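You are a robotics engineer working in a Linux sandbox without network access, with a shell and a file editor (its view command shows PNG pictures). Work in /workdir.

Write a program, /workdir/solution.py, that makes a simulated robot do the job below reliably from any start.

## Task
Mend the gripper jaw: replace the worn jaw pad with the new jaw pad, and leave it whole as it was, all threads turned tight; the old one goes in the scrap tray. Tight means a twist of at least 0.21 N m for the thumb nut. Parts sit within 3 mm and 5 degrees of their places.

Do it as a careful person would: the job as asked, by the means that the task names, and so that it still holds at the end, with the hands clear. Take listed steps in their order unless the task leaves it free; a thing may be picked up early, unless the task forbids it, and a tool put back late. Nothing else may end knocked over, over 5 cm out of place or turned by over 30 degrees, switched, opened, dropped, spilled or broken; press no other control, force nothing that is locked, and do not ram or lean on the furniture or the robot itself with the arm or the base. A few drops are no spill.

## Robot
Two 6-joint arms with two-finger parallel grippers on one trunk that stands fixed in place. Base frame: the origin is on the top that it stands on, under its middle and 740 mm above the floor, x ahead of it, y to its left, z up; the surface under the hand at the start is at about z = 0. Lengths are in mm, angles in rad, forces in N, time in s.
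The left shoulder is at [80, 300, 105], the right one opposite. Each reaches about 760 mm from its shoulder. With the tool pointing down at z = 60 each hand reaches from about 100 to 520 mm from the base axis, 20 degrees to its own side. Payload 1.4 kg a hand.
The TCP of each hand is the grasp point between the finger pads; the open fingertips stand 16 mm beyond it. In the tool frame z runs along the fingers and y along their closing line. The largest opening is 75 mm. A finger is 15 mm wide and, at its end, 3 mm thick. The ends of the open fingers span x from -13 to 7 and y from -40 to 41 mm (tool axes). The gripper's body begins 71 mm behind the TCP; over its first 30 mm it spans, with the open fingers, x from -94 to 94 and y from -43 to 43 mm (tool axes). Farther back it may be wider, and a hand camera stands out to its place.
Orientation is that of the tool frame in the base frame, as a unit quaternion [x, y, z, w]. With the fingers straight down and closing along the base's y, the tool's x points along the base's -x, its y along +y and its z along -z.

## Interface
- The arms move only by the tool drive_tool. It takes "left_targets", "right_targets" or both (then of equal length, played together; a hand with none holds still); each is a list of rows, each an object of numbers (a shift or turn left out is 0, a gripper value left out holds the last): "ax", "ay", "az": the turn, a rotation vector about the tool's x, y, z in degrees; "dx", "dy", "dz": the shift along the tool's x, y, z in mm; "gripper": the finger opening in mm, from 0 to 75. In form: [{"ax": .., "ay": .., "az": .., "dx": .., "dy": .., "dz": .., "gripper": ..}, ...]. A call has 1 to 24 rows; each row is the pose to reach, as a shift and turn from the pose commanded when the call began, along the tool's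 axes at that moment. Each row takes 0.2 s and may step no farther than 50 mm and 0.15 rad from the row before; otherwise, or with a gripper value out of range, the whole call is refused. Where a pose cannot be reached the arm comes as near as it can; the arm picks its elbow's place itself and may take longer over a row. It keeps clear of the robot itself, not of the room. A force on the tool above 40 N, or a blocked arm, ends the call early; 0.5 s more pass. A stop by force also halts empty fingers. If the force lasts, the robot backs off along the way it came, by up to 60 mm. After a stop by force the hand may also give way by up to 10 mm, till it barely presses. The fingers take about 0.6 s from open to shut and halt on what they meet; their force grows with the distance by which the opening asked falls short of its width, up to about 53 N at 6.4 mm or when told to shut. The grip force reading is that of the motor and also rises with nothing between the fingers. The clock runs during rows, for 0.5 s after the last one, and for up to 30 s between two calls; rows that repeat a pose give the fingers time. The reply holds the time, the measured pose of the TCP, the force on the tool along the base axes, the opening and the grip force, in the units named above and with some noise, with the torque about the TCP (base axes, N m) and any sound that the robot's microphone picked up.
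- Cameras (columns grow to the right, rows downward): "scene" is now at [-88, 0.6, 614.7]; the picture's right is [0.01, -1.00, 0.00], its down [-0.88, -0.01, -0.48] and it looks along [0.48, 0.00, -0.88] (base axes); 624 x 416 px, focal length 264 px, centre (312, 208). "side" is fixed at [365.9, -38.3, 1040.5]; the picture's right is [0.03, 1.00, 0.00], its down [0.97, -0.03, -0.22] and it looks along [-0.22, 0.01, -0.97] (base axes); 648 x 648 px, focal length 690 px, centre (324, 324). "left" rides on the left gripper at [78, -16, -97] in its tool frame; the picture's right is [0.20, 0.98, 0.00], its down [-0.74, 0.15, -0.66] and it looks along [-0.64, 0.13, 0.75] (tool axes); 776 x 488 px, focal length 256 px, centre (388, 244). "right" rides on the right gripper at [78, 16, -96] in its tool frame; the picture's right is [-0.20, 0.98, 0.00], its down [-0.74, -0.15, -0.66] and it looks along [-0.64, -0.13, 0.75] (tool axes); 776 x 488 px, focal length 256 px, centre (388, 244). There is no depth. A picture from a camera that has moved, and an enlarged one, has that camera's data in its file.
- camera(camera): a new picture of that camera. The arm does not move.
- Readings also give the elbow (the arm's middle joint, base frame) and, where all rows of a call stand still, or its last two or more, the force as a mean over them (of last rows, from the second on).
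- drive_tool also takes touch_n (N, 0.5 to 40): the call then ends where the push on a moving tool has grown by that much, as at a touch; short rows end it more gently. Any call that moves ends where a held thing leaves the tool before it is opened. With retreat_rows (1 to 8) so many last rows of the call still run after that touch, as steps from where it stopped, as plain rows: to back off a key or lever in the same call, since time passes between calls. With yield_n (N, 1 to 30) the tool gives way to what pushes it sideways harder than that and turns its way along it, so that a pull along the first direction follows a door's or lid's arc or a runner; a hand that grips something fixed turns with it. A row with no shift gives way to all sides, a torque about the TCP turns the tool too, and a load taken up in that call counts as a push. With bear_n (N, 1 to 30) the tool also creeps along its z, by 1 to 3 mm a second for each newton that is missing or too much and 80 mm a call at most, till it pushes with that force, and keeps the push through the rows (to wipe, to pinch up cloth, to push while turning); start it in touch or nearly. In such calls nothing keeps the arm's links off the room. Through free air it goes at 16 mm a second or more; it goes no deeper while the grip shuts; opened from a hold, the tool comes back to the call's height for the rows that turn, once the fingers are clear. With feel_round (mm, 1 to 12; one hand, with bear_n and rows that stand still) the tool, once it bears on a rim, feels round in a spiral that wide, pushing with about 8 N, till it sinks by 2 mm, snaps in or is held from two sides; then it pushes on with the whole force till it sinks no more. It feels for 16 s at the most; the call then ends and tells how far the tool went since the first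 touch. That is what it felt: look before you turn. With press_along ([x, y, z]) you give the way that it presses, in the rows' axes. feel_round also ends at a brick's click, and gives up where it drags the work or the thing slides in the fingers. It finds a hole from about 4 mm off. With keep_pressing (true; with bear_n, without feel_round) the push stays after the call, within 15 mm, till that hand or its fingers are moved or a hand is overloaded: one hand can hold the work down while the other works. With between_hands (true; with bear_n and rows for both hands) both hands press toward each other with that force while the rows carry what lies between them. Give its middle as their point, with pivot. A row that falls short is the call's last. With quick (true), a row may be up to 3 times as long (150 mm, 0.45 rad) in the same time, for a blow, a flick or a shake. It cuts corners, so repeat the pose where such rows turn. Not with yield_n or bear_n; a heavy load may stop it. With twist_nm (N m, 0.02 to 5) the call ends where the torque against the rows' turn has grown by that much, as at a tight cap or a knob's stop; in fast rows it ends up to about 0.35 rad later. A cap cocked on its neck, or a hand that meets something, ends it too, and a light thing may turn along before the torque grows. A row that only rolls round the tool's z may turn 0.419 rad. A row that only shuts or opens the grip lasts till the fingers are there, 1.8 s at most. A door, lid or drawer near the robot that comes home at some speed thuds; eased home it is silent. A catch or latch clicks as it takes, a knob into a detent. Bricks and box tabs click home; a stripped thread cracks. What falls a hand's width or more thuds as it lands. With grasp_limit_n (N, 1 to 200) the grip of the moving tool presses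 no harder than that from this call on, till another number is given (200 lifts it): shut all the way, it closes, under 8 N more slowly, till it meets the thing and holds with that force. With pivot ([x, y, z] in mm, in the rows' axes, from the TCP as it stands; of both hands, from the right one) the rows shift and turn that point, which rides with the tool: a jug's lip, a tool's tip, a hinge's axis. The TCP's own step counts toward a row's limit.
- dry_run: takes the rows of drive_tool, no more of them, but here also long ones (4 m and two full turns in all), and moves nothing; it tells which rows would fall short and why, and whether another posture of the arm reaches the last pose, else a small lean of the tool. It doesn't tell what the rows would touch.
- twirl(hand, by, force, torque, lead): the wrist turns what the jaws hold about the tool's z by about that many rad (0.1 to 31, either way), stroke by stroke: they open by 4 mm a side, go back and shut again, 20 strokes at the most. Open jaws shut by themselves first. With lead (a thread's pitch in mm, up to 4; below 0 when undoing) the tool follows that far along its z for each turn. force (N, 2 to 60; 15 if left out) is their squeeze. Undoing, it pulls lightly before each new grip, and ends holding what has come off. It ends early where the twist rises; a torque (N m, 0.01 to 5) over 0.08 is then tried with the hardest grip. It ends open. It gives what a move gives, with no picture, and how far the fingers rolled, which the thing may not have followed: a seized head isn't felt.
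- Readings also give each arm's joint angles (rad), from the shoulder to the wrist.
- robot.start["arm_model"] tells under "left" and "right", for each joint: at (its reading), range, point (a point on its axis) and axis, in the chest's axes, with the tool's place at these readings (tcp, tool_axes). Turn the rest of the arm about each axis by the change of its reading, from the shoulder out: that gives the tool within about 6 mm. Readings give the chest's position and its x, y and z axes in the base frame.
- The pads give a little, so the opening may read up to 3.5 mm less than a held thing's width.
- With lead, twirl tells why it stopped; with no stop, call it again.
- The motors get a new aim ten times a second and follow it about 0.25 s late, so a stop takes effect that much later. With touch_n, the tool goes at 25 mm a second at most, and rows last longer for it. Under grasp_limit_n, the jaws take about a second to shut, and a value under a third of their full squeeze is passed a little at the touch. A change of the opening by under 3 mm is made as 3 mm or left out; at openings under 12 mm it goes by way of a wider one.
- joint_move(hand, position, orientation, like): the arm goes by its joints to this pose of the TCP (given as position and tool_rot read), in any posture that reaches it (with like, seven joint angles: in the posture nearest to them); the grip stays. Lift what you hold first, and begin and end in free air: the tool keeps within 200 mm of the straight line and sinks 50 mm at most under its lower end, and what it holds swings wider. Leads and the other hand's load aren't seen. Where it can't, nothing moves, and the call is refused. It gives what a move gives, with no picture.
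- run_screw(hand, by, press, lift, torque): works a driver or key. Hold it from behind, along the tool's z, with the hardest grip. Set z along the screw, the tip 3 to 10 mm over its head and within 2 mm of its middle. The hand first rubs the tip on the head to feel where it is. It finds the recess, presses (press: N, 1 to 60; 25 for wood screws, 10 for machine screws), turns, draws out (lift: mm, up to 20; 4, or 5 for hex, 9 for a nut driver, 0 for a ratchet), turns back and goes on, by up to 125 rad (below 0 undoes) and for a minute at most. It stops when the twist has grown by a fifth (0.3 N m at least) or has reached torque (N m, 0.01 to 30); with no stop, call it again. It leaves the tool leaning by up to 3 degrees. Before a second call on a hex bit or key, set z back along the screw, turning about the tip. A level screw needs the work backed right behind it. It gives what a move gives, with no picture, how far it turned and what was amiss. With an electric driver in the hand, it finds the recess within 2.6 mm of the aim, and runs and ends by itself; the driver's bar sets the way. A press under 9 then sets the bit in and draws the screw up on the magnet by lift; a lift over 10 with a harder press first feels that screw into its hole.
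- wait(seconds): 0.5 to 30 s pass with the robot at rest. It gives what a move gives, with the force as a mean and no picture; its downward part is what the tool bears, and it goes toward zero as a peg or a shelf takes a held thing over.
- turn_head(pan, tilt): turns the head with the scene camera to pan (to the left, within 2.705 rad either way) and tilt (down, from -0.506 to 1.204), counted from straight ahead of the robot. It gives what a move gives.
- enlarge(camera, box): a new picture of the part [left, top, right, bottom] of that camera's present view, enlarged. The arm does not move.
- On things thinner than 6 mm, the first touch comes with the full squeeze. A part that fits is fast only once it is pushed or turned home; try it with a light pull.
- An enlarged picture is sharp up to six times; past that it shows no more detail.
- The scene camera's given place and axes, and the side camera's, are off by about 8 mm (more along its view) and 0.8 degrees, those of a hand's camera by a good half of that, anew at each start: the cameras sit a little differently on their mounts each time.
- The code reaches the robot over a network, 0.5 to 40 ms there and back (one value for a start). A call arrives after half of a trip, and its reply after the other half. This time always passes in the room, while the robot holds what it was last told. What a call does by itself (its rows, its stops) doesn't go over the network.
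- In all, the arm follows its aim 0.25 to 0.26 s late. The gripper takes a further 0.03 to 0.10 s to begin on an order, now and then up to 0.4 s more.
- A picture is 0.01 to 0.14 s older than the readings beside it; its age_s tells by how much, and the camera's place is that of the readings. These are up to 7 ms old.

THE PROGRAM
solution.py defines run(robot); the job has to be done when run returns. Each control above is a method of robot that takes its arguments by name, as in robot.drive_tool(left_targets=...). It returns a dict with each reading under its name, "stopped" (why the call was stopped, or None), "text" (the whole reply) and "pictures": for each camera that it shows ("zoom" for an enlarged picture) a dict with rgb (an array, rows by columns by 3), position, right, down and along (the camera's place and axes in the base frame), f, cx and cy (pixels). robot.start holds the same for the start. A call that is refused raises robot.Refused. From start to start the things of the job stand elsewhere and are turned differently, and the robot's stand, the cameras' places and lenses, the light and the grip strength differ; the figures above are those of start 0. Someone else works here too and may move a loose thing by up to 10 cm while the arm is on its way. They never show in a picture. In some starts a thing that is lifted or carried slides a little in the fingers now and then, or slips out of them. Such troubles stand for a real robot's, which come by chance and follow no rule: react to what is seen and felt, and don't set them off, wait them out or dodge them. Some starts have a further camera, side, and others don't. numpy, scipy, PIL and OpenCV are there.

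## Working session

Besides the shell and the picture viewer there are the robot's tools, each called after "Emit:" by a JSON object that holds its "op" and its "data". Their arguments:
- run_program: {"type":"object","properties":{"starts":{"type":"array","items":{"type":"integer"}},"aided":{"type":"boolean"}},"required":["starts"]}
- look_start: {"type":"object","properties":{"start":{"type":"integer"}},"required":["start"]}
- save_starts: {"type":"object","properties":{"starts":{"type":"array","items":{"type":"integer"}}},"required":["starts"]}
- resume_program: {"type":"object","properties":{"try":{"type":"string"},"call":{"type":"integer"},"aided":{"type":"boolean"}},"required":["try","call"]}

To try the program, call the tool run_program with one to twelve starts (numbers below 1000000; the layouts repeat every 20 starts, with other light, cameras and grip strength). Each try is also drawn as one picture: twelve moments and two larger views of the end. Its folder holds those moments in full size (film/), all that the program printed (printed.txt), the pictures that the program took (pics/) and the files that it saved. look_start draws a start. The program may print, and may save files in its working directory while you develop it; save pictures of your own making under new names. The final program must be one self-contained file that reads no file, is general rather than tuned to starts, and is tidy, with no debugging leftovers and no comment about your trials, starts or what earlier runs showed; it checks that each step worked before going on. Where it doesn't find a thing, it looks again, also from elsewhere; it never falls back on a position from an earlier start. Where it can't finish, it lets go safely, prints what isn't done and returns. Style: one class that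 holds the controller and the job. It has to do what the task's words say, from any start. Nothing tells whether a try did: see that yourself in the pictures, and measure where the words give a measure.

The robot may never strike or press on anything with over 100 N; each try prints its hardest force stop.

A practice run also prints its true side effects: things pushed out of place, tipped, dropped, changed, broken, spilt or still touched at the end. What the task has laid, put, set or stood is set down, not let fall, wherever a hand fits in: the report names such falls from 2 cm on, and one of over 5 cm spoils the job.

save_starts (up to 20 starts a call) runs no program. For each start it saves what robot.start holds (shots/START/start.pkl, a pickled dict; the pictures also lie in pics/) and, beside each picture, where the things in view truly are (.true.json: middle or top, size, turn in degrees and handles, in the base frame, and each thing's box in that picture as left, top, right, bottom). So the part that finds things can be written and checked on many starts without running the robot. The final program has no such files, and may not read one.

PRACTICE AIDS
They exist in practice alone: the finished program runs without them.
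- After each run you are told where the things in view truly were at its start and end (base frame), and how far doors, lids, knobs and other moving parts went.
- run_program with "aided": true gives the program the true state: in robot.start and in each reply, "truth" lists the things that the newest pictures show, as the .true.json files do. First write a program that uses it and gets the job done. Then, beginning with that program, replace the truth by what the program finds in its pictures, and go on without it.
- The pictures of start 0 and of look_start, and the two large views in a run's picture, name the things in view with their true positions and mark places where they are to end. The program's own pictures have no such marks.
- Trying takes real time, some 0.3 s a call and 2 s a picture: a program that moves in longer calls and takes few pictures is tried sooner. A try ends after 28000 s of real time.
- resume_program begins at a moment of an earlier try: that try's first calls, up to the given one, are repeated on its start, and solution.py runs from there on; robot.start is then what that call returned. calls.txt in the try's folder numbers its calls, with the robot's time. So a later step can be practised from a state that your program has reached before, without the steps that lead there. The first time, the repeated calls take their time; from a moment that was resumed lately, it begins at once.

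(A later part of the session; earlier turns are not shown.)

```bash
cd /workdir/dev; ls; wc -l src/*; cat mk.sh; cat src/a_geometry.py src/b_vision.py
```

```text
__pycache__
base0.py
bundle.py
core.py
e1.py
e2.py
e3.py
e4.py
e5.py
e6.py
e7.py
exp_base.py
feas.py
fing1.py
fing2.py
kin1.py
load.py
mk.sh
model.py
mont.py
shim.py
show.py
slides.py
spots.py
src
src_old1
src_old2
state_nut0.pkl
state_nut1.pkl
state_nuts_off.pkl
state_pad_up.pkl
t1.py
t2.py
t3.py
t4.py
t5.py
t6.py
vf.py
vis.py
wf.py
x1.py
x10.py
x11.py
x12.py
x13.py
x2.py
x3.py
x4.py
x5.py
x6.py
x7.py
x8.py
x9.py
  167 src/a_geometry.py
  260 src/b_vision.py
  117 src/c_things.py
  231 src/d_control.py
  263 src/e_seeing.py
  241 src/f_handling.py
   98 src/g_nuts.py
  128 src/h_job.py
 1505 total
#!/bin/bash
# mk.sh [experiment file]: builds solution.py, with the shim if an experiment is given
cd /workdir/dev; cat src/[a-z]_*.py > core.py
if [ -n "$1" ]; then cat core.py shim.py "$1" > ../solution.py; else cp core.py ../solution.py; fi
python -m py_compile ../solution.py
"""Replaces the worn pad of a gripper jaw.

Every thing is a set of convex solids whose outlines are fitted to the pictures. The fixture is the
reference: each look at it corrects a Kalman filter of the errors in the arm's readings."""
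from contextlib import suppress
from functools import lru_cache
from itertools import product
from types import SimpleNamespace

import cv2
import numpy as np
from scipy.spatial import ConvexHull
from scipy.spatial.transform import Rotation

# Rough colours of the materials, compared as brightness, red-green and yellow-blue on a log scale.
PAINTS = dict(table=(175, 150, 110), blue=(42, 70, 97), steel=(150, 140, 125), black=(53, 50, 46),
              brass=(134, 97, 26), orange=(180, 80, 28), brown=(110, 72, 47), red=(150, 25, 20),
              finger=(42, 40, 38))
PAINT = {name: i for i, name in enumerate(PAINTS)}
OPPONENT = np.array([[1 / 3, 1 / 3, 1 / 3], [1.6, -1.6, 0], [0.8, 0.8, -1.6]], np.float32)
SHADES = np.log(np.array(list(PAINTS.values())) + 12.0) @ OPPONENT.T
MAP_ORIGIN, MAP_SIZE = (100, 700), (750, 1400)


def pose(position=(0, 0, 0), turn=(0, 0, 0)):
    """A 4 x 4 pose from a position and a rotation vector or matrix."""
    out = np.eye(4)
    turn = np.asarray(turn, float)
    out[:3, :3] = turn if turn.ndim == 2 else cv2.Rodrigues(turn)[0]
    out[:3, 3] = position
    return out


def inverse(a):
    return pose(-a[:3, :3].T @ a[:3, 3], a[:3, :3].T)


def carry(a, points):
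    return np.asarray(points, float) @ a[:3, :3].T + a[:3, 3]


def rotvec(a):
    return Rotation.from_matrix(a[:3, :3]).as_rotvec()


def gap(a, b):
    """The shift and turn, in base axes, that lead from pose a to pose b."""
    return np.r_[b[:3, 3] - a[:3, 3], rotvec(b[:3, :3] @ a[:3, :3].T)]


def nudge(a, step):
    return pose(a[:3, 3] + step[:3], pose(turn=step[3:])[:3, :3] @ a[:3, :3])


def raised(a, by):
    return pose((0, 0, by)) @ a


def spin(degrees):
    return pose(turn=(0, 0, np.radians(degrees)))


def heading(a):
    """The direction of a pose's x axis, seen from above, in degrees."""
    return np.degrees(np.arctan2(a[1, 0], a[0, 0]))


def tilt(a):
    return np.degrees(np.arccos(np.clip(a[2, 2], -1, 1)))


def slant(tool):
    """How far a tool's fingers point away from straight down, in degrees."""
    return 180 - tilt(tool)


def wrap(degrees):
    return (degrees + 180) % 360 - 180


def downward(position, yaw, lean=0):
    """A tool pose with the fingers down, the camera toward yaw and the hand leaning that way."""
    return pose(position) @ spin(yaw) @ pose(turn=(np.pi, 0, 0)) @ pose(turn=(0, -np.radians(lean), 0))


def squared(offset):
    """The nearest pose in the tool's frame that lies midway between the fingers, its x along their line."""
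    up = offset[:3, 2] * [1, 0, 1] / np.linalg.norm(offset[[0, 2], 2])
    across = np.array([0, np.copysign(1, offset[1, 0]), 0])
    return pose(offset[:3, 3] * [1, 0, 1], np.column_stack([across, np.cross(up, across), up]))


def solid(points, paint, traced=True):
    """A convex solid; one that is not traced only hides what lies behind it."""
    points = np.asarray(points, float)
    hull = ConvexHull(points)
    edges = [(*sorted(set(hull.simplices[i]) & set(hull.simplices[j])), i, j)
             for i, near in enumerate(hull.neighbors) for j in near
             if i < j and hull.equations[i, :3] @ hull.equations[j, :3] < 1 - 1e-9]
    edges = np.array(edges)
    middle = (points.min(0) + points.max(0)) / 2
    return dict(points=points, planes=np.unique(hull.equations.round(7), axis=0), ends=edges[:, :2],
                faces=hull.equations[edges[:, 2:]], paint=PAINT[paint], traced=traced,
                middle=middle, radius=np.linalg.norm(points - middle, axis=1).max())


def block(x, y, z, paint, bevel=0.0, traced=True):
    """A box between the given limits, with its edges bevelled."""
    corners = np.array([(a, b, c) for a in x for b in y for c in z], float)
    if bevel:
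        inward = np.sign(corners.mean(0) - corners) * bevel
        corners = np.vstack([corners + inward * keep for keep in 1 - np.eye(3)])
    return solid(corners, paint, traced)


def drum(x, y, radius, z, paint, traced=True):
    angles = np.arange(28) * 2 * np.pi / 28
    return solid([(x + radius * np.cos(a), y + radius * np.sin(a), h) for a in angles for h in z],
                 paint, traced)


def wire(shapes, spacing):
    """Points along the edges of some solids."""
    points = np.vstack([np.linspace(a, b, 2 + int(np.linalg.norm(a - b) / spacing))
                        for shape in shapes for a, b in shape['points'][shape['ends']]])
    return points[np.unique((points / spacing).round(), axis=0, return_index=True)[1]]


def cells(points):
    """The places of points in a map of the work area that has a cell for each millimetre."""
    return np.clip(points[..., :2] + MAP_ORIGIN, 0, np.array(MAP_SIZE) - 1).astype(np.int32)


def cover(chart, points, value):
    cv2.fillConvexPoly(chart, cv2.convexHull(cells(points)[:, ::-1].copy()), value)


def lookup(chart, points):
    return chart[tuple(np.moveaxis(cells(points), -1, 0))]


def headroom(relief, points):
    """How far a set of points stays above a map of heights."""
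    return (points[..., 2] - lookup(relief, points)).min(-1)


@lru_cache
def hand_points(opening):
    """Points on the edges of the fingers and, with a margin, of the gripper's body and the wrist."""
    fingers = [shape for shape in finger_shapes(opening) if shape['traced']]
    body = [block((-98, 98), (-47, 47), (-105, -67), 'finger'), block((-122, 0), (-35, 35), (-200, -105), 'finger')]
    return np.vstack([wire(fingers, 3), wire(body, 8)])


def finger_shapes(opening):
    tip = np.array([[5.4, 0, 16], [-4.5, 0, 16], [6.3, 2.5, 16.2]])
    knee = np.array([[-15.2, -0.1, 4.5], [6.3, 8, -14.8], [6, -0.2, 7.7]])
    root = np.array([[-62.6, 2.8, -49.7], [7.6, 24.2, -55], [-1.3, 2, -55]])
    shapes = [block((-100, 12), (-75, 75), (-110, -54), 'finger', traced=False)]
    for side in (1, -1):
        for points in (np.vstack([tip, knee]), np.vstack([knee, root])):
            shapes.append(solid((points + [0, opening / 2, 0]) * [1, side, 1], 'finger'))
    shapes += [block((-66, -25), (side * opening / 2 - 28, side * opening / 2 + 28), (-60, -47), 'finger',
                     traced=False) for side in (1, -1)]
    return shapes


def camera_pose(picture):
    return pose(picture['position'], rotvec(np.transpose([picture[k] for k in ('right', 'down', 'along')])))


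def project(picture, points):
    """Pixels of points that are given in the camera's frame."""
    return points[..., :2] / points[..., 2:] * picture['f'] + [picture['cx'], picture['cy']]


def shows(picture, points):
    ahead = carry(inverse(picture['pose']), points)
    pixels = project(picture, ahead)
    return (ahead[:, 2] > 0).all() and (pixels > 0).all() and (pixels < picture['rgb'].shape[1::-1]).all()


def rays(picture, pixels):
    flat = (np.asarray(pixels, float) - [picture['cx'], picture['cy']]) / picture['f']
    return np.concatenate([flat, np.ones(flat.shape[:-1] + (1,))], axis=-1)


def cast(bodies, directions):
    """Depth and paint of what each ray from the camera meets first."""
    depth = np.full(len(directions), np.inf)
    paint = np.zeros(len(directions), int)
    for shapes, at in bodies.values():
        eye = inverse(at)[:3, 3]
        along = directions @ at[:3, :3]
        unit = along / np.linalg.norm(along, axis=1, keepdims=True)
        for shape in shapes:
            to = shape['middle'] - eye
            near = np.flatnonzero(to @ to - (unit @ to) ** 2 < shape['radius'] ** 2)
            if not len(near):
                continue
            slope = along[near] @ shape['planes'][:, :3].T
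            slope[slope == 0] = 1e-12
            reach = -(shape['planes'][:, :3] @ eye + shape['planes'][:, 3]) / slope
            enter = np.where(slope < 0, reach, -np.inf).max(1)
            leave = np.where(slope > 0, reach, np.inf).min(1)
            hit = (enter < leave) & (enter > 0) & (enter < depth[near])
            depth[near[hit]], paint[near[hit]] = enter[hit], shape['paint']
    return depth, paint


def in_view(picture, bodies):
    """Some bodies, and the hands as they stood for a picture, in the camera's frame."""
    return {name: (shapes, inverse(picture['pose']) @ at)
            for name, (shapes, at) in {**picture['hands'], **bodies}.items()}


def outline(picture, bodies, moving, spacing):
    """Points on the visible outlines of the moving bodies, in the camera's frame, with their outward
    normals in the picture and the colour contrast that is to be expected across them."""
    bodies = in_view(picture, bodies)
    found = [np.zeros((0, 6))]
    for shapes, at in (bodies[name] for name in moving):
        eye = np.append(inverse(at)[:3, 3], 1)
        for shape in shapes:
            front = shape['faces'] @ eye > 0
            ends = shape['ends'][front[:, 0] != front[:, 1]]
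            if not shape['traced'] or not len(ends):
                continue
            corners = carry(at, shape['points'])
            a, b = corners[ends[:, 0]], corners[ends[:, 1]]
            length = np.linalg.norm(b - a, axis=1) * picture['f'] / np.maximum((a + b)[:, 2] / 2, 60)
            count = np.ceil(np.clip(length / spacing, 0.5, 150)).astype(int)
            edge = np.repeat(np.arange(len(ends)), count)
            share = (np.arange(len(edge)) - np.repeat(np.cumsum(count) - count, count) + 0.5) / count[edge]
            across = np.cross(a, b)[edge]
            across *= -np.sign(across @ corners.mean(0))[:, None]
            found.append(np.column_stack([a[edge] + (b - a)[edge] * share[:, None], across[:, :2],
                                          np.full(len(edge), shape['paint'])]))
    found = np.vstack(found)
    found = found[found[:, 2] > 25]
    pixels = project(picture, found[:, :3])
    height, width = picture['rgb'].shape[:2]
    inside = ((pixels > 4) & (pixels < [width - 4, height - 4])).all(1)
    found, pixels = found[inside], pixels[inside]
    normals = found[:, 3:5] / np.linalg.norm(found[:, 3:5], axis=1, keepdims=True)
    depth, paint = (x.reshape(4, -1) for x in cast(bodies, rays(
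        picture, np.vstack([pixels + k * normals for k in (-0.05, 0.05, -2.5, 2.5)]))))
    seen = ((depth[0] > found[:, 2] - 3) & (depth[1] > found[:, 2] - 0.5) & (paint[0] == found[:, 5])
            & (paint[0] != paint[1]) & (paint[2] == paint[0]) & (paint[3] == paint[1]))
    contrast = SHADES[paint[1]] - SHADES[paint[0]]
    seen &= np.linalg.norm(contrast, axis=1) > 0.4
    return found[seen, :3], normals[seen], contrast[seen]


def profiles(picture, pixels, normals, contrast, stride, half):
    """How well each place along each normal matches its expected edge, and the edge strength."""
    blurred = picture.setdefault('blurred', {})
    if stride not in blurred:
        blurred[stride] = cv2.GaussianBlur(picture['rgb'].astype(np.float32), (0, 0), 0.65 * stride)
    steps = np.arange(-half - 2, half + 3) * stride
    lines = pixels[:, None] + steps[None, :, None] * normals[:, None] - 0.5
    sideways = (normals[:, ::-1] * [1, -1])[:, None] * 1.3 * stride
    colour = sum(cv2.remap(blurred[stride], (lines + k * sideways).astype(np.float32), None, cv2.INTER_LINEAR,
                           borderMode=cv2.BORDER_REPLICATE) for k in (-1, 0, 1)) / 3
    shade = np.log(colour + 12) @ OPPONENT.T
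    jump = shade[:, 4:] - shade[:, :-4]
    size = np.linalg.norm(contrast, axis=1)[:, None]
    along = np.einsum('nsc,nc->ns', jump, contrast) / size
    agreement = np.clip(along / (np.linalg.norm(jump, axis=2) + 0.03), 0, 1)
    match = np.clip(along / (0.6 * size), 0, 1) * agreement ** 2
    strength = np.linalg.norm(colour[:, 3:-1] - colour[:, 1:-3], axis=2)
    return match, strength


def coarse_step(slope, match, spread, state, sigma):
    """The motion, sought by sampling, that puts most outline points on matching edges."""
    random = np.random.default_rng(0)
    pick = slice(None, None, 1 + len(slope) // 350)
    slope, match = slope[pick], np.ascontiguousarray(match[pick], np.float32)
    mean, scatter = np.zeros(6), np.diag(spread ** 2) * 1.5
    for blur in (4, 3, 2.2, 1.6, 1.2, 1, 0.8):
        wide = cv2.GaussianBlur(cv2.dilate(match, np.ones((1, 2 * int(blur / 2) + 1))), (21, 1), blur)
        wide[:, [0, -1]] = 0
        tries = random.multivariate_normal(mean, scatter, 1200, method='cholesky')
        places = np.clip(tries @ slope.T + 40.5, 0, 80).astype(int)
        score = wide[np.arange(len(slope)), places].mean(1) - 0.002 * (((state + tries) / sigma) ** 2).sum(1)
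        best = tries[np.argsort(score)[-40:]]
        mean, scatter = best.mean(0), 1.6 * np.cov(best.T) + np.diag(spread ** 2) * 1e-4
    return mean


def fine_step(slope, match, strength, state, sigma):
    """A robust least-squares step onto the nearest edges, the share of points that then lie on one,
    and the step's covariance."""
    index = np.arange(len(slope))
    peak = (strength[:, 1:-1] >= strength[:, :-2]) & (strength[:, 1:-1] > strength[:, 2:])
    worth = peak * match[:, 1:-1] * np.sqrt(strength[:, 1:-1]) * np.exp(-np.arange(-5, 6) ** 2 / 40)
    at = worth.argmax(1) + 1
    before, top, after = (strength[index, at + k] for k in (-1, 0, 1))
    offset = at - 6 + np.clip(0.5 * (before - after) / np.minimum(before - 2 * top + after, -1e-6), -1, 1)
    trust = np.where((worth.max(1) > 0) & (match[index, at] > 0.15), np.minimum(2 * match[index, at], 1), 0)
    step = np.zeros(6)
    for scale in (3, 2, 1.5, 1, 1):
        weight = trust / (1 + ((offset - slope @ step) / scale) ** 2) / 9
        normal = slope.T @ (slope * weight[:, None]) + np.diag(sigma ** -2)
        step = np.linalg.solve(normal, slope.T @ (weight * offset) - state / sigma ** 2)
    found = (trust > 0) & (np.abs(offset - slope @ step) < 2)
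    return step, found.sum() / max(len(found), 60), np.linalg.inv(normal)


def fit(pictures, bodies, moving, frame, sigma):
    """Moves some bodies as one until their outlines lie on the pictures' edges.

    The motion is sought along and about the axes of frame, with the given standard deviations. Returns
    the motion, the share of the outline that was found in the pictures, and the motion's covariance."""
    sigma = np.asarray(sigma, float)
    state, spread = np.zeros(6), sigma
    motion, share, doubt = np.eye(4), 0.0, np.diag(sigma ** 2)
    for coarse in (True, True, False, False, False):
        moved = {name: (shapes, motion @ at if name in moving else at) for name, (shapes, at) in bodies.items()}
        rows = []
        for picture in pictures:
            points, normals, contrast = outline(picture, moved, moving, 8 if coarse else 5)
            if len(points) < 4:
                continue
            axes = inverse(picture['pose']) @ frame @ pose(state[:3])
            pull = np.column_stack([normals, -(normals * points[:, :2]).sum(1) / points[:, 2]])
            pull *= picture['f'] / points[:, 2:]
            slope = np.hstack([pull @ axes[:3, :3], np.cross(points - axes[:3, 3], pull) @ axes[:3, :3]])
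            span = 3 * np.percentile(np.linalg.norm(slope * spread, axis=1), 80)
            stride, half = (int(np.clip(np.ceil(span / 40), 1, 8)), 40) if coarse else (1, 6)
            rows.append((slope / stride, *profiles(picture, project(picture, points), normals, contrast,
                                                   stride, half)))
        if not rows:
            return np.eye(4), 0.0, np.diag(sigma ** 2)
        slope, match, strength = (np.vstack(part) for part in zip(*rows))
        if coarse:
            step, spread = coarse_step(slope, match, spread, state, sigma), spread * 0.35
        else:
            step, share, doubt = fine_step(slope, match, strength, state, sigma)
        state = state + step
        motion = frame @ pose(state[:3], state[3:]) @ inverse(frame)
    return motion, share, doubt


def classify(rgb):
    """The paint of each pixel, with the table as the measure of the light."""
    shade = np.log(rgb + 12.0) @ OPPONENT.T
    table = np.linalg.norm(shade - SHADES[PAINT['table']], axis=2) < 0.7
    if table.sum() > 500:
        shade += SHADES[PAINT['table']] - np.median(shade[table], axis=0)
    return np.linalg.norm((shade[:, :, None] - SHADES[:-1]) * [0.6, 1, 1], axis=3).argmin(2)


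def top_view(picture, height):
    """The work area seen from above, as if all of it lay at this height: its points and their paints."""
    x, y = np.meshgrid(np.arange(-60, 620, GRID), np.arange(-600, 600, GRID), indexing='ij')
    points = np.dstack([x, y, np.full(x.shape, height)])
    ahead = carry(inverse(picture['pose']), points)
    ahead[..., 2] = np.maximum(ahead[..., 2], 1)
    pixels = (project(picture, ahead) - 0.5).astype(np.float32)
    seen = ((pixels >= 0) & (pixels <= np.array(picture['rgb'].shape[1::-1]) - 1)).all(2)
    return points, np.where(seen, classify(cv2.remap(picture['rgb'], pixels, None, cv2.INTER_LINEAR)), -1)


def candidates(picture, kind, allowed):
    """The three level poses at which a patch of a thing's paint and size best stands out from its surroundings."""
    points, paints = top_view(picture, kind.level)
    mask, size = (paints == PAINT[kind.paint]).astype(np.float32), kind.size
    reach = int(np.hypot(*size) / 2 / GRID) + 8
    u, v = np.mgrid[-reach:reach + 1, -reach:reach + 1] * GRID
    yaws = [0] if size[0] == size[1] else range(-90, 90, 6)
    scores = []
    for c, s in zip(np.cos(np.radians(yaws)), np.sin(np.radians(yaws))):
        beyond = np.maximum(np.abs(c * u + s * v) - size[0] / 2, np.abs(c * v - s * u) - size[1] / 2)
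        inside, around = beyond < 0, (beyond > 4) & (beyond < 16)
        scores.append(cv2.filter2D(mask, -1, (inside / inside.sum() - around / around.sum()).astype(np.float32)))
    score, best = np.max(scores, axis=0) * allowed(points), np.argmax(scores, axis=0)
    found = []
    while len(found) < 3 and score.max() > 0.15:
        peak = np.unravel_index(score.argmax(), score.shape)
        found.append(pose((*points[peak][:2], 0)) @ spin(yaws[best[peak]]))
        score[np.linalg.norm(points - points[peak], axis=2) < min(max(size) * 0.8, 180)] = 0
    return found


def silhouette(picture, bodies, paint):
    """A measure for points that are meant to lie on a thing of this paint: 1 where the picture shows
    that paint, down to -1 at a given distance from it, and 0 where known bodies hide them."""
    small = cv2.resize(picture['rgb'], None, fx=1 / 3, fy=1 / 3, interpolation=cv2.INTER_AREA)
    height, width = small.shape[:2]
    pixels = 3 * np.dstack(np.meshgrid(np.arange(width), np.arange(height))).reshape(-1, 2) + 1.5
    depth, known = (x.reshape(height, width) for x in cast(in_view(picture, bodies), rays(picture, pixels)))
    other = (classify(small) != PAINT[paint]) | (known == PAINT[paint]) | (known == PAINT['finger'])
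    away = np.minimum(cv2.distanceTransform(other.astype(np.uint8), cv2.DIST_L2, 3) * 3 / picture['f'], 1)
    away, depth = np.pad(away, 1), np.pad(depth, 1)

    def measure(points, distance):
        ahead = carry(inverse(picture['pose']), points)
        column, row = np.moveaxis(np.clip(project(picture, ahead) / 3 + 1, 0, [width + 1, height + 1]), -1, 0)
        cell, far = (row.astype(int), column.astype(int)), ahead[..., 2]
        return np.where(far < depth[cell] + 4, 1 - 2 * np.minimum(away[cell] * far / distance, 1), 0)
    return measure


def likely_poses(silhouettes, relief, kind, near):
    """The poses in which a thing fits into its silhouettes and rests on something, with their scores.

    Each is sought by hill climbing from poses that lie another way up; the best comes first."""
    random, points, found = np.random.default_rng(0), kind.wire - kind.core, []
    arms = np.hypot(*np.abs(points).max(0)[[[1, 0, 0], [2, 2, 1]]])
    relief = cv2.erode(relief, np.ones((5, 5)))
    for roll in np.radians((0, 45, 90, 135, 180)):
        turns = Rotation.from_euler('yxz', random.normal((roll, 0, 0), (0.25, 0.15, 9), (600, 3)))
        places = random.normal(near, (20, 20, 0), (600, 3))
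        places[:, 2] -= headroom(relief, points @ turns.inv().as_matrix() + places[:, None])
        for stride in np.geomspace(10, 0.5, 14):
            clouds = points @ turns.inv().as_matrix() + places[:, None]
            score = np.mean([measure(clouds, 3 + 2 * stride).mean(1) for measure in silhouettes], axis=0)
            score -= np.minimum(np.abs(headroom(relief, clouds)), 12) / 80
            parents = np.repeat(np.argsort(-score)[:10], 24)
            steps = random.normal(0, stride, (240, 6)) * random.random((240, 1)) * (np.arange(240) % 24 > 0)[:, None]
            places, turns = places[parents] + steps[:, :3], turns[parents] * Rotation.from_rotvec(steps[:, 3:] / arms)
        found.append((score.max(), pose(places[0], turns[0].as_matrix()) @ pose(-kind.core)))
    return sorted(found, key=lambda option: -option[0])
```

```bash
cd /workdir/dev; cat src/c_things.py src/d_control.py
```

```text
def pad_shapes(paint, width=30.0, sunk=False):
    """The solids of a rubber pad. It gets narrower in a grip, and a pocket hides its flange's sides."""
    k = width / 30
    body = [(k * x * side, y * end, z) for x, y, z in ((15, 49, 4), (15, 49, 20), (13.8, 48.6, 24.5))
            for side in (1, -1) for end in (1, -1)]
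    return [block((-22 * k, 22 * k), (-56, 56), (3.7 * sunk, 4), paint), solid(body, paint),
            block((-13 * k, 13 * k), (-46.5, 46.5), (24.5, 26), paint)]


def ring(outer, inner, z, paint):
    """Four blocks round an opening; outer and inner are half sizes."""
    return [shape for k in (1, -1) for shape in (
        block((-outer[0], outer[0]), (k * inner[1], k * outer[1]), z, paint),
        block((k * inner[0], k * outer[0]), (-inner[1], inner[1]), z, paint))]


def tray_shapes():
    rim = np.vstack([drum(x, y, 9, (0, 35), 'red')['points'] for x in (-46, 46) for y in (-76, 76)])
    walls = [rim[k * rim[:, axis] > limit] for axis, limit in ((0, 51), (1, 81)) for k in (1, -1)]
    corners = [rim[(j * rim[:, 0] > 49) & (k * rim[:, 1] > 79)] for j in (1, -1) for k in (1, -1)]
    return [solid(points, 'red') for points in walls + corners + [rim * [1, 1, TRAY_FLOOR / 35]]]


def thing(shapes, paint, size, level, **handling):
    """A kind of thing: its solids (origin under its middle, length along y), and the paint, size and
    height of the patch that it shows from above."""
    return SimpleNamespace(shapes=shapes, paint=paint, size=size, level=level, **handling,
                           points=np.vstack([shape['points'] for shape in shapes]))


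def part(shapes, paint, size, level, core, **handling):
    """A kind of thing that is handled.

    core, hold: the heights of the middle of a grip, and of the TCP in a plain grip from above
    sides: the width between the fingers, for each turn of the grip about the thing's length
    leans, shifts: the turns of the grip about its closing line, and its places along the length
    spare: how much shallower than a plain one a grip may be
    turns: the turns about its upright axis after which the thing looks the same
    squeeze, steepest: the force of the grip, and the hand's largest slant while it lays the thing down
    rim, play: how far above its seat it meets a rim; how far beside and above that seat it is still home"""
    return thing(shapes, paint, size, level, wire=wire(shapes, max(size) / 25 + 3), core=np.array([0, 0, core]),
                 **handling)


def pad(paint):
    return part(pad_shapes(paint), paint, (44, 112), 12, core=13, hold=22.5,
                sides={0: 29, 90: 25, -90: 25, 180: 43}, leans=LEANS, shifts=(0, 39, -39), spare=10,
                turns=(0, 180), squeeze=35, steepest=55, rim=4, play=(1.9, 3.3))


STUD = {'left': 90, 'right': -90}
STUD_TOP, POCKET_FLOOR, BODY_TOP, FRAME_TOP, TRAY_FLOOR, PITCH = 55, 29, 33, 43, 4, 1.25
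FULL_GRIP, SPARE_WIDTH = 200, 17
LEANS = (0, 10, -10, 20, -20, 28)
NUT = part([drum(0, 0, 14, (11, 24), 'brass'), drum(0, 0, 7.6, (0, 11), 'brass')], 'brass', (26, 26), 18,
           core=17.5, hold=20, sides={0: 27}, leans=(0, 15, -15, 28, -28, *range(40, 321, 5)), shifts=(0,),
           spare=12, turns=range(0, 360, 60), squeeze=FULL_GRIP, steepest=40, rim=12, play=(3, 9.5))
THINGS = {
    'fixture': thing([block((-45, 85), (-150, 150), (0, 10), 'blue', 1.8),
                      block((-30, 30), (-125, 125), (10, POCKET_FLOOR), 'steel')]
                     + ring((29.8, 124.8), (23, 57), (POCKET_FLOOR, BODY_TOP - 0.2), 'steel')
                     + [block((30, 76), (y - 16, y + 16), (10, 23), 'steel', 2.7) for y in (45, -45)]
                     + [drum(0, y, 3.9, (BODY_TOP, 54.5), 'steel') for y in STUD.values()],
                     'blue', (130, 300), 10),
    'leaflet': thing([block((x, 195), (-220, 220), (0, 2 * x + 10), 'steel', traced=False) for x in range(0, 135, 10)],
                     'steel', (20, 420), 0),
    'tray': thing(tray_shapes(), 'red', (110, 170), 18),
    'frame': part(ring((26, 110), (16, 50), (0, 10), 'black'), 'black', (52, 220), 8,
                  core=5, hold=19, sides={0: 52, 90: 10, -90: 10}, leans=LEANS, shifts=(0, 30, -30, 70, -70),
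                  spare=2, turns=(0, 180), squeeze=FULL_GRIP, steepest=55, rim=22, play=(3, 5)),
    'worn pad': pad('brown'), 'new pad': pad('orange'),
    'left nut': NUT, 'right nut': NUT}
SEATS = {'worn pad': (0, 0, POCKET_FLOOR), 'new pad': (0, 0, POCKET_FLOOR), 'frame': (0, 0, BODY_TOP),
         'left nut': (0, STUD['left'], FRAME_TOP), 'right nut': (0, STUD['right'], FRAME_TOP)}


def relabelled(name, at, former):
    """Of the poses that look alike: a nut's with a level x axis, a frame's that is most like its former."""
    core = THINGS[name].core
    if THINGS[name] is NUT:
        turn = spin(np.degrees(np.arctan2(at[0, 2], -at[1, 2]))) @ pose(turn=(np.radians(tilt(at)), 0, 0))
        return pose(carry(at, core)) @ turn @ pose(-core)
    if name == 'frame' and at[2, 2] < 0:
        at = at @ pose(2 * core, (0, np.pi, 0))
    return at @ spin(180 * (at[:3, 1] @ former[:3, 1] < 0))


def is_plain(name, grasp):
    """Whether a grasp comes from a thing's top, over its middle."""
    return slant(grasp) < 35 and abs(carry(inverse(grasp), THINGS[name].core)[0]) < 20


HANDS = ('left', 'right')
JOINTS = [0, 1, 3, 4, 5, 6]
# Errors of an arm's readings: six joint offsets, two sags, the base's place, and play at the tool.
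PLAY = np.array([0.7, 0.7, 0.7, 0.005, 0.005, 0.005])
ERROR = np.r_[0, -0.025, 0, 0, 0, 0, 0.025, 0.015, np.zeros(9)]
ERROR_SIGMA = np.r_[0.02, 0.015, 0.02, 0.025, 0.04, 0.06, 0.008, 0.008, 14, 12, 3, PLAY]
# Balls (x, y, z, radius) in the tool's frame that cover the hand.
HAND_BALLS = np.array([[0, 0, 0, 42], [75, 0, -100, 45], [-44, 0, -85, 62], [-44, 0, -170, 50]])
GRID = 3.0
CRUISE = 98
SWEEP = 97
THREAD_START = 49.7
TIGHT, FIRM = 0.21, 0.35
CLEARANCE = 14
# How far a thing may be from where it is thought to be: shifts and turns in its own axes.
SEATED = (1.5, 1.5, 0.4, 0.004, 0.004, 0.015)
NEAR = (4, 4, 2, 0.015, 0.015, 0.04)
WIDE = (8, 8, 4, 0.03, 0.03, 0.06)
ASKEW = (3, 3, 3, 0.06, 0.06, 0.06)
CLEARING = [('left nut', 'on the table'), ('right nut', 'on the table'), ('frame', 'on the table')]
MENDING = [('worn pad', 'in the tray'), ('new pad', 'home'), ('frame', 'home'),
           ('left nut', 'home'), ('left nut', 'run down'), ('right nut', 'home'), ('right nut', 'run down'),
           ('right nut', 'snug'), ('left nut', 'tight'), ('right nut', 'tight')]


class Mender:
    def __init__(self, robot):
        self.robot = robot
        self.now = robot.start
        self.arms = robot.start['arm_model']
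        self.chest = pose(robot.start['chest position'], np.transpose(robot.start['chest axes']))
        self.mount = {hand: inverse(self.read(hand)) @ camera_pose(robot.start['pictures'][hand])
                      for hand in HANDS}
        self.head_error = np.eye(4)
        self.error = {hand: ERROR for hand in HANDS}
        self.doubt = {hand: np.diag(ERROR_SIGMA ** 2) for hand in HANDS}
        self.lying = {}
        self.bare = np.zeros(MAP_SIZE, np.uint8)
        self.held = {}
        self.span = {hand: NUT.sides[0] for hand in HANDS}
        self.active = None
        self.drag = {}
        self.turned = set()
        self.mishaps = 0

    # ---- The arms

    def call(self, control, **arguments):
        try:
            reply = getattr(self.robot, control)(**arguments)
        except self.robot.Refused as refusal:
            raise RuntimeError(f'the robot refused a call: {refusal}') from refusal
        if 'left_position' in reply:
            self.now = reply
        return reply

    def read(self, hand):
        return pose(self.now[hand + '_position'], Rotation.from_quat(self.now[hand + '_tool_rot']).as_matrix())

    def joints(self, hand):
        return np.array(self.now[hand + '_joint angles'])[JOINTS]

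    def width(self, hand):
        return self.now[hand + '_gripper_width']

    def base(self, hand):
        return carry(self.chest, self.arms[hand]['point'][0])[:2]

    def bearing(self, hand, point):
        """The direction from the arm's base to a point, in degrees."""
        x, y = point[:2] - self.base(hand)
        return np.degrees(np.arctan2(y, x))

    def chain(self, hand, joints):
        """The tool's pose as it reads at these joint angles, its Jacobian, and how the errors move it."""
        arm, at, points, axes = self.arms[hand], self.chest, [], []
        for index, angle in zip(JOINTS, joints):
            axis = np.array(arm['axis'][index]) / np.linalg.norm(arm['axis'][index])
            point = np.array(arm['point'][index])
            points.append(carry(at, point))
            axes.append(at[:3, :3] @ axis)
            at = at @ pose(point, axis * (angle - arm['at'][index])) @ pose(-point)
        at = at @ pose(arm['tcp'], rotvec(np.transpose(arm['tool_axes'])))
        points, axes = np.array(points), np.array(axes)
        jacobian = np.vstack([np.cross(axes, at[:3, 3] - points).T, axes.T])
        load = (np.cross((points[4] + at[:3, 3]) / 2 - points, [0, 0, -1]) * axes).sum(1) / 300
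        return at, jacobian, np.hstack([jacobian, (jacobian * load)[:, 1:3], np.eye(6)[:, :3], np.eye(6)])

    def tool(self, hand):
        """Where the tool truly is."""
        return nudge(self.read(hand), self.chain(hand, self.joints(hand))[2] @ self.error[hand])

    def solve(self, hand, goal, joints):
        """The joint angles that bring the tool to goal, the readings' error there, and the miss."""
        weight = np.array([1, 1, 1, 200, 200, 200])
        for _ in range(25):
            at, jacobian, effect = self.chain(hand, joints)
            miss = gap(nudge(at, effect @ self.error[hand]), goal) * weight
            if np.linalg.norm(miss) < 0.05:
                break
            slope = jacobian * weight[:, None]
            step = np.linalg.solve(slope.T @ slope + 25 * np.eye(6), slope.T @ miss)
            joints = joints + step / max(1, np.abs(step).max() / 0.4)
        return joints, effect @ self.error[hand], np.linalg.norm(miss)

    def ease(self, hand, goal):
        """How far a pose stays from the joints' limits and from the robot's posts; below 0 it is barred."""
        arm, bearing = self.arms[hand], self.bearing(hand, carry(goal, HAND_BALLS[3, :3]))
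        roll = wrap(heading(goal) - bearing - 180)
        seed = np.array([np.radians(bearing) * np.sign(arm['axis'][0][2]), 0.3, 1.7, 1.1, np.pi / 2,
                         np.radians(roll) * np.sign(arm['axis'][6][2])])
        if abs(roll) > 135:
            return -1.0
        joints, _, miss = self.solve(hand, goal, seed)
        low, high = np.array(arm['range'])[JOINTS].T
        balls = carry(goal, HAND_BALLS[:, :3])[:, :2]
        posts = [np.linalg.norm(balls - post, axis=1) - HAND_BALLS[:, 3] - radius
                 for post, radius in (((0, 0), 35), (self.base(hand), 45))]
        return -1.0 if miss > 1 else min((joints - low).min(), (high - joints).min(), np.min(posts) / 150)

    def rows(self, hand, steps, control='drive_tool', **options):
        """Drives by poses that are given in the frame of the present command."""
        opening = {'gripper': options.pop('gripper')} if 'gripper' in options else {}
        rows, turn = [], np.zeros(3)
        for step in steps:
            short = rotvec(step)
            long = short * (1 - 2 * np.pi / max(np.linalg.norm(short), 0.1))
            turn = min(short, long, key=lambda option: np.linalg.norm(option - turn))
            rows.append(dict(zip(('dx', 'dy', 'dz', 'ax', 'ay', 'az'),
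                                 np.r_[step[:3, 3], np.degrees(turn)].tolist()), **opening))
        return self.call(control, **{hand + '_targets': rows}, **options)

    def steps(self, hand, path):
        """Turns poses of the true tool into steps from the present command."""
        joints, back = self.joints(hand), inverse(self.read(hand))
        for goal in path:
            joints, error, _ = self.solve(hand, goal, joints)
            yield back @ nudge(goal, -error)

    def follow(self, hand, path, **options):
        """Leads the true tool through these poses; returns why it stopped early, if it did."""
        while path:
            steps, reached = [np.eye(4)], 0
            for goal in self.steps(hand, path[:24]):
                start, step = steps[-1], gap(steps[-1], goal)
                parts = int(np.ceil(max(np.linalg.norm(step[:3]) / 45, np.linalg.norm(step[3:]) / 0.149, 1)))
                if len(steps) + parts > 25 and reached:
                    break
                steps += [nudge(start, step * (k + 1) / parts) for k in range(parts)]
                reached += 1
            reply, path = self.rows(hand, steps[1:25], **options), path[reached:]
            if reply['stopped'] or 'out of reach' in reply['text']:
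                return reply['stopped'] or 'out of reach'
        return None

    def reaches(self, hand, goal, margin):
        """Asks the robot whether the hand, as far open as it is, can come down to a pose and all round it."""
        path = self.route(hand, raised(goal, 45))
        path = path[::1 + len(path) // 14] + [raised(goal, 45)]
        path += [pose((x * margin, y * margin, z)) @ goal
                 for z in (20, -2) for x, y in ((1, 0), (0, 1), (-1, 0), (0, -1))]
        return 'fall short' not in self.rows(hand, self.steps(hand, path), 'dry_run')['text']

    def line(self, hand, goal, stride=25, **options):
        start = self.tool(hand)
        step = gap(start, goal)
        count = int(np.ceil(max(np.linalg.norm(step[:3]) / stride, np.linalg.norm(step[3:]) / 0.12, 1)))
        return self.follow(hand, [nudge(start, step * (k + 1) / count) for k in range(count)], **options)

    def settle(self, hand, goal, within, tries=4, **options):
        """Goes to a pose, and corrects what friction leaves over; tells whether nothing was in the way."""
        for _ in range(tries):
            tool = self.tool(hand)
            miss = gap(tool, goal)
            shift, turn = np.linalg.norm(miss[:3] * [1, 1, 0.6]), np.degrees(np.linalg.norm(miss[3:]))
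            if shift < within and turn < within:
                break
            if self.line(hand, nudge(tool, miss * np.repeat([0.7 if shift < 4 else 1, turn > 0.8], 3)), **options):
                return False
        return True

    def rise(self, hand, height, **options):
        for _ in range(3):
            start = self.tool(hand)
            if start[2, 3] > height - 3 or self.line(hand, raised(start, height - start[2, 3]), **options):
                break

    def route(self, hand, goal):
        """A way over everything to a pose: straight, but round the arm's base and within the roll's range."""
        height = max(self.carrying_height(hand), self.carrying_height(hand, goal), goal[2, 3])
        start, base = self.tool(hand), self.base(hand)
        ends = []
        for at in (start, goal):
            wrist, tip = self.bearing(hand, carry(at, HAND_BALLS[3, :3])), self.bearing(hand, at[:3, 3])
            roll = wrap(heading(at) - wrist - 180) + wrap(wrist - tip)
            ends.append(np.r_[at[:2, 3], np.linalg.norm(at[:2, 3] - base), roll,
                              rotvec(inverse(downward(at[:3, 3], heading(at))) @ at)])
        swing = abs(self.bearing(hand, start[:3, 3]) - self.bearing(hand, goal[:3, 3]))
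        step = ends[1] - ends[0]
        count = int(np.ceil(max(np.linalg.norm(step[:2]) / 28, (swing + abs(step[3])) / 7.5, 2)))
        path = []
        for share in np.arange(1, count + 1) / count:
            now = ends[0] + step * share
            out = now[:2] - base
            point = base + out * max(1, min(now[2], 230) / np.linalg.norm(out))
            path.append(downward((*point, height), self.bearing(hand, point) + 180 + now[3]) @ pose(turn=now[4:]))
        return path + ([goal] if abs(goal[2, 3] - height) > 2 else [])

    def cruise(self, hand, goal, **options):
        self.rise(hand, self.carrying_height(hand))
        return self.follow(hand, self.route(hand, goal), **options)

    def carrying_height(self, hand, tool=None):
        """The TCP's height at which the hand and its load, turned as in this pose, pass over everything."""
        tool, points, least = self.tool(hand) if tool is None else tool, hand_points(40), CRUISE
        if hand in self.held:
            name, offset = self.held[hand]
            points, least = np.vstack([points, carry(offset, THINGS[name].points)]), 0
        top = max([STUD_TOP] + [self.corners(name)[:, 2].max() for name in SEATS if name in self.lying])
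        return max(least, top + CLEARANCE - (points @ tool[2, :3]).min())

    def over(self, hand, goal):
        """The pose at the carrying height over a pose of the tool."""
        return raised(goal, max(0, self.carrying_height(hand, goal) - goal[2, 3]))

    def use(self, hand):
        """Clears the other hand out of the way."""
        if self.active not in (None, hand):
            self.rest(self.active)
        self.active = hand

    def rest(self, hand, bearing=50):
        bearing *= np.sign(self.base(hand)[1])
        point = carry(pose((*self.base(hand), 0)) @ spin(bearing), (215, 0, 115))
        self.cruise(hand, downward(point, bearing + 180))
        self.active = None

    def grip(self, hand, opening, force=FULL_GRIP):
        self.rows(hand, [np.eye(4)], gripper=opening, grasp_limit_n=force)

    def gripped(self, hand):
        return -6 < self.width(hand) - self.span[hand] < 3.5

    def release(self, hand):
        self.grip(hand, self.span[hand] + SPARE_WIDTH)

    def press(self, hand, force, **options):
        self.rows(hand, [np.eye(4)] * 6, bear_n=force, press_along=(-self.tool(hand)[2, :3]).tolist(), **options)

    def unload(self, hand):
        """Gives way to the force on the tool, so that the hand does not jump when it opens."""
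        for _ in range(2):
            force = np.array(self.now[hand + '_force'])
            if np.linalg.norm(force) > 5:
                self.line(hand, pose(force * min(0.7, 12 / np.linalg.norm(force))) @ self.tool(hand))
```

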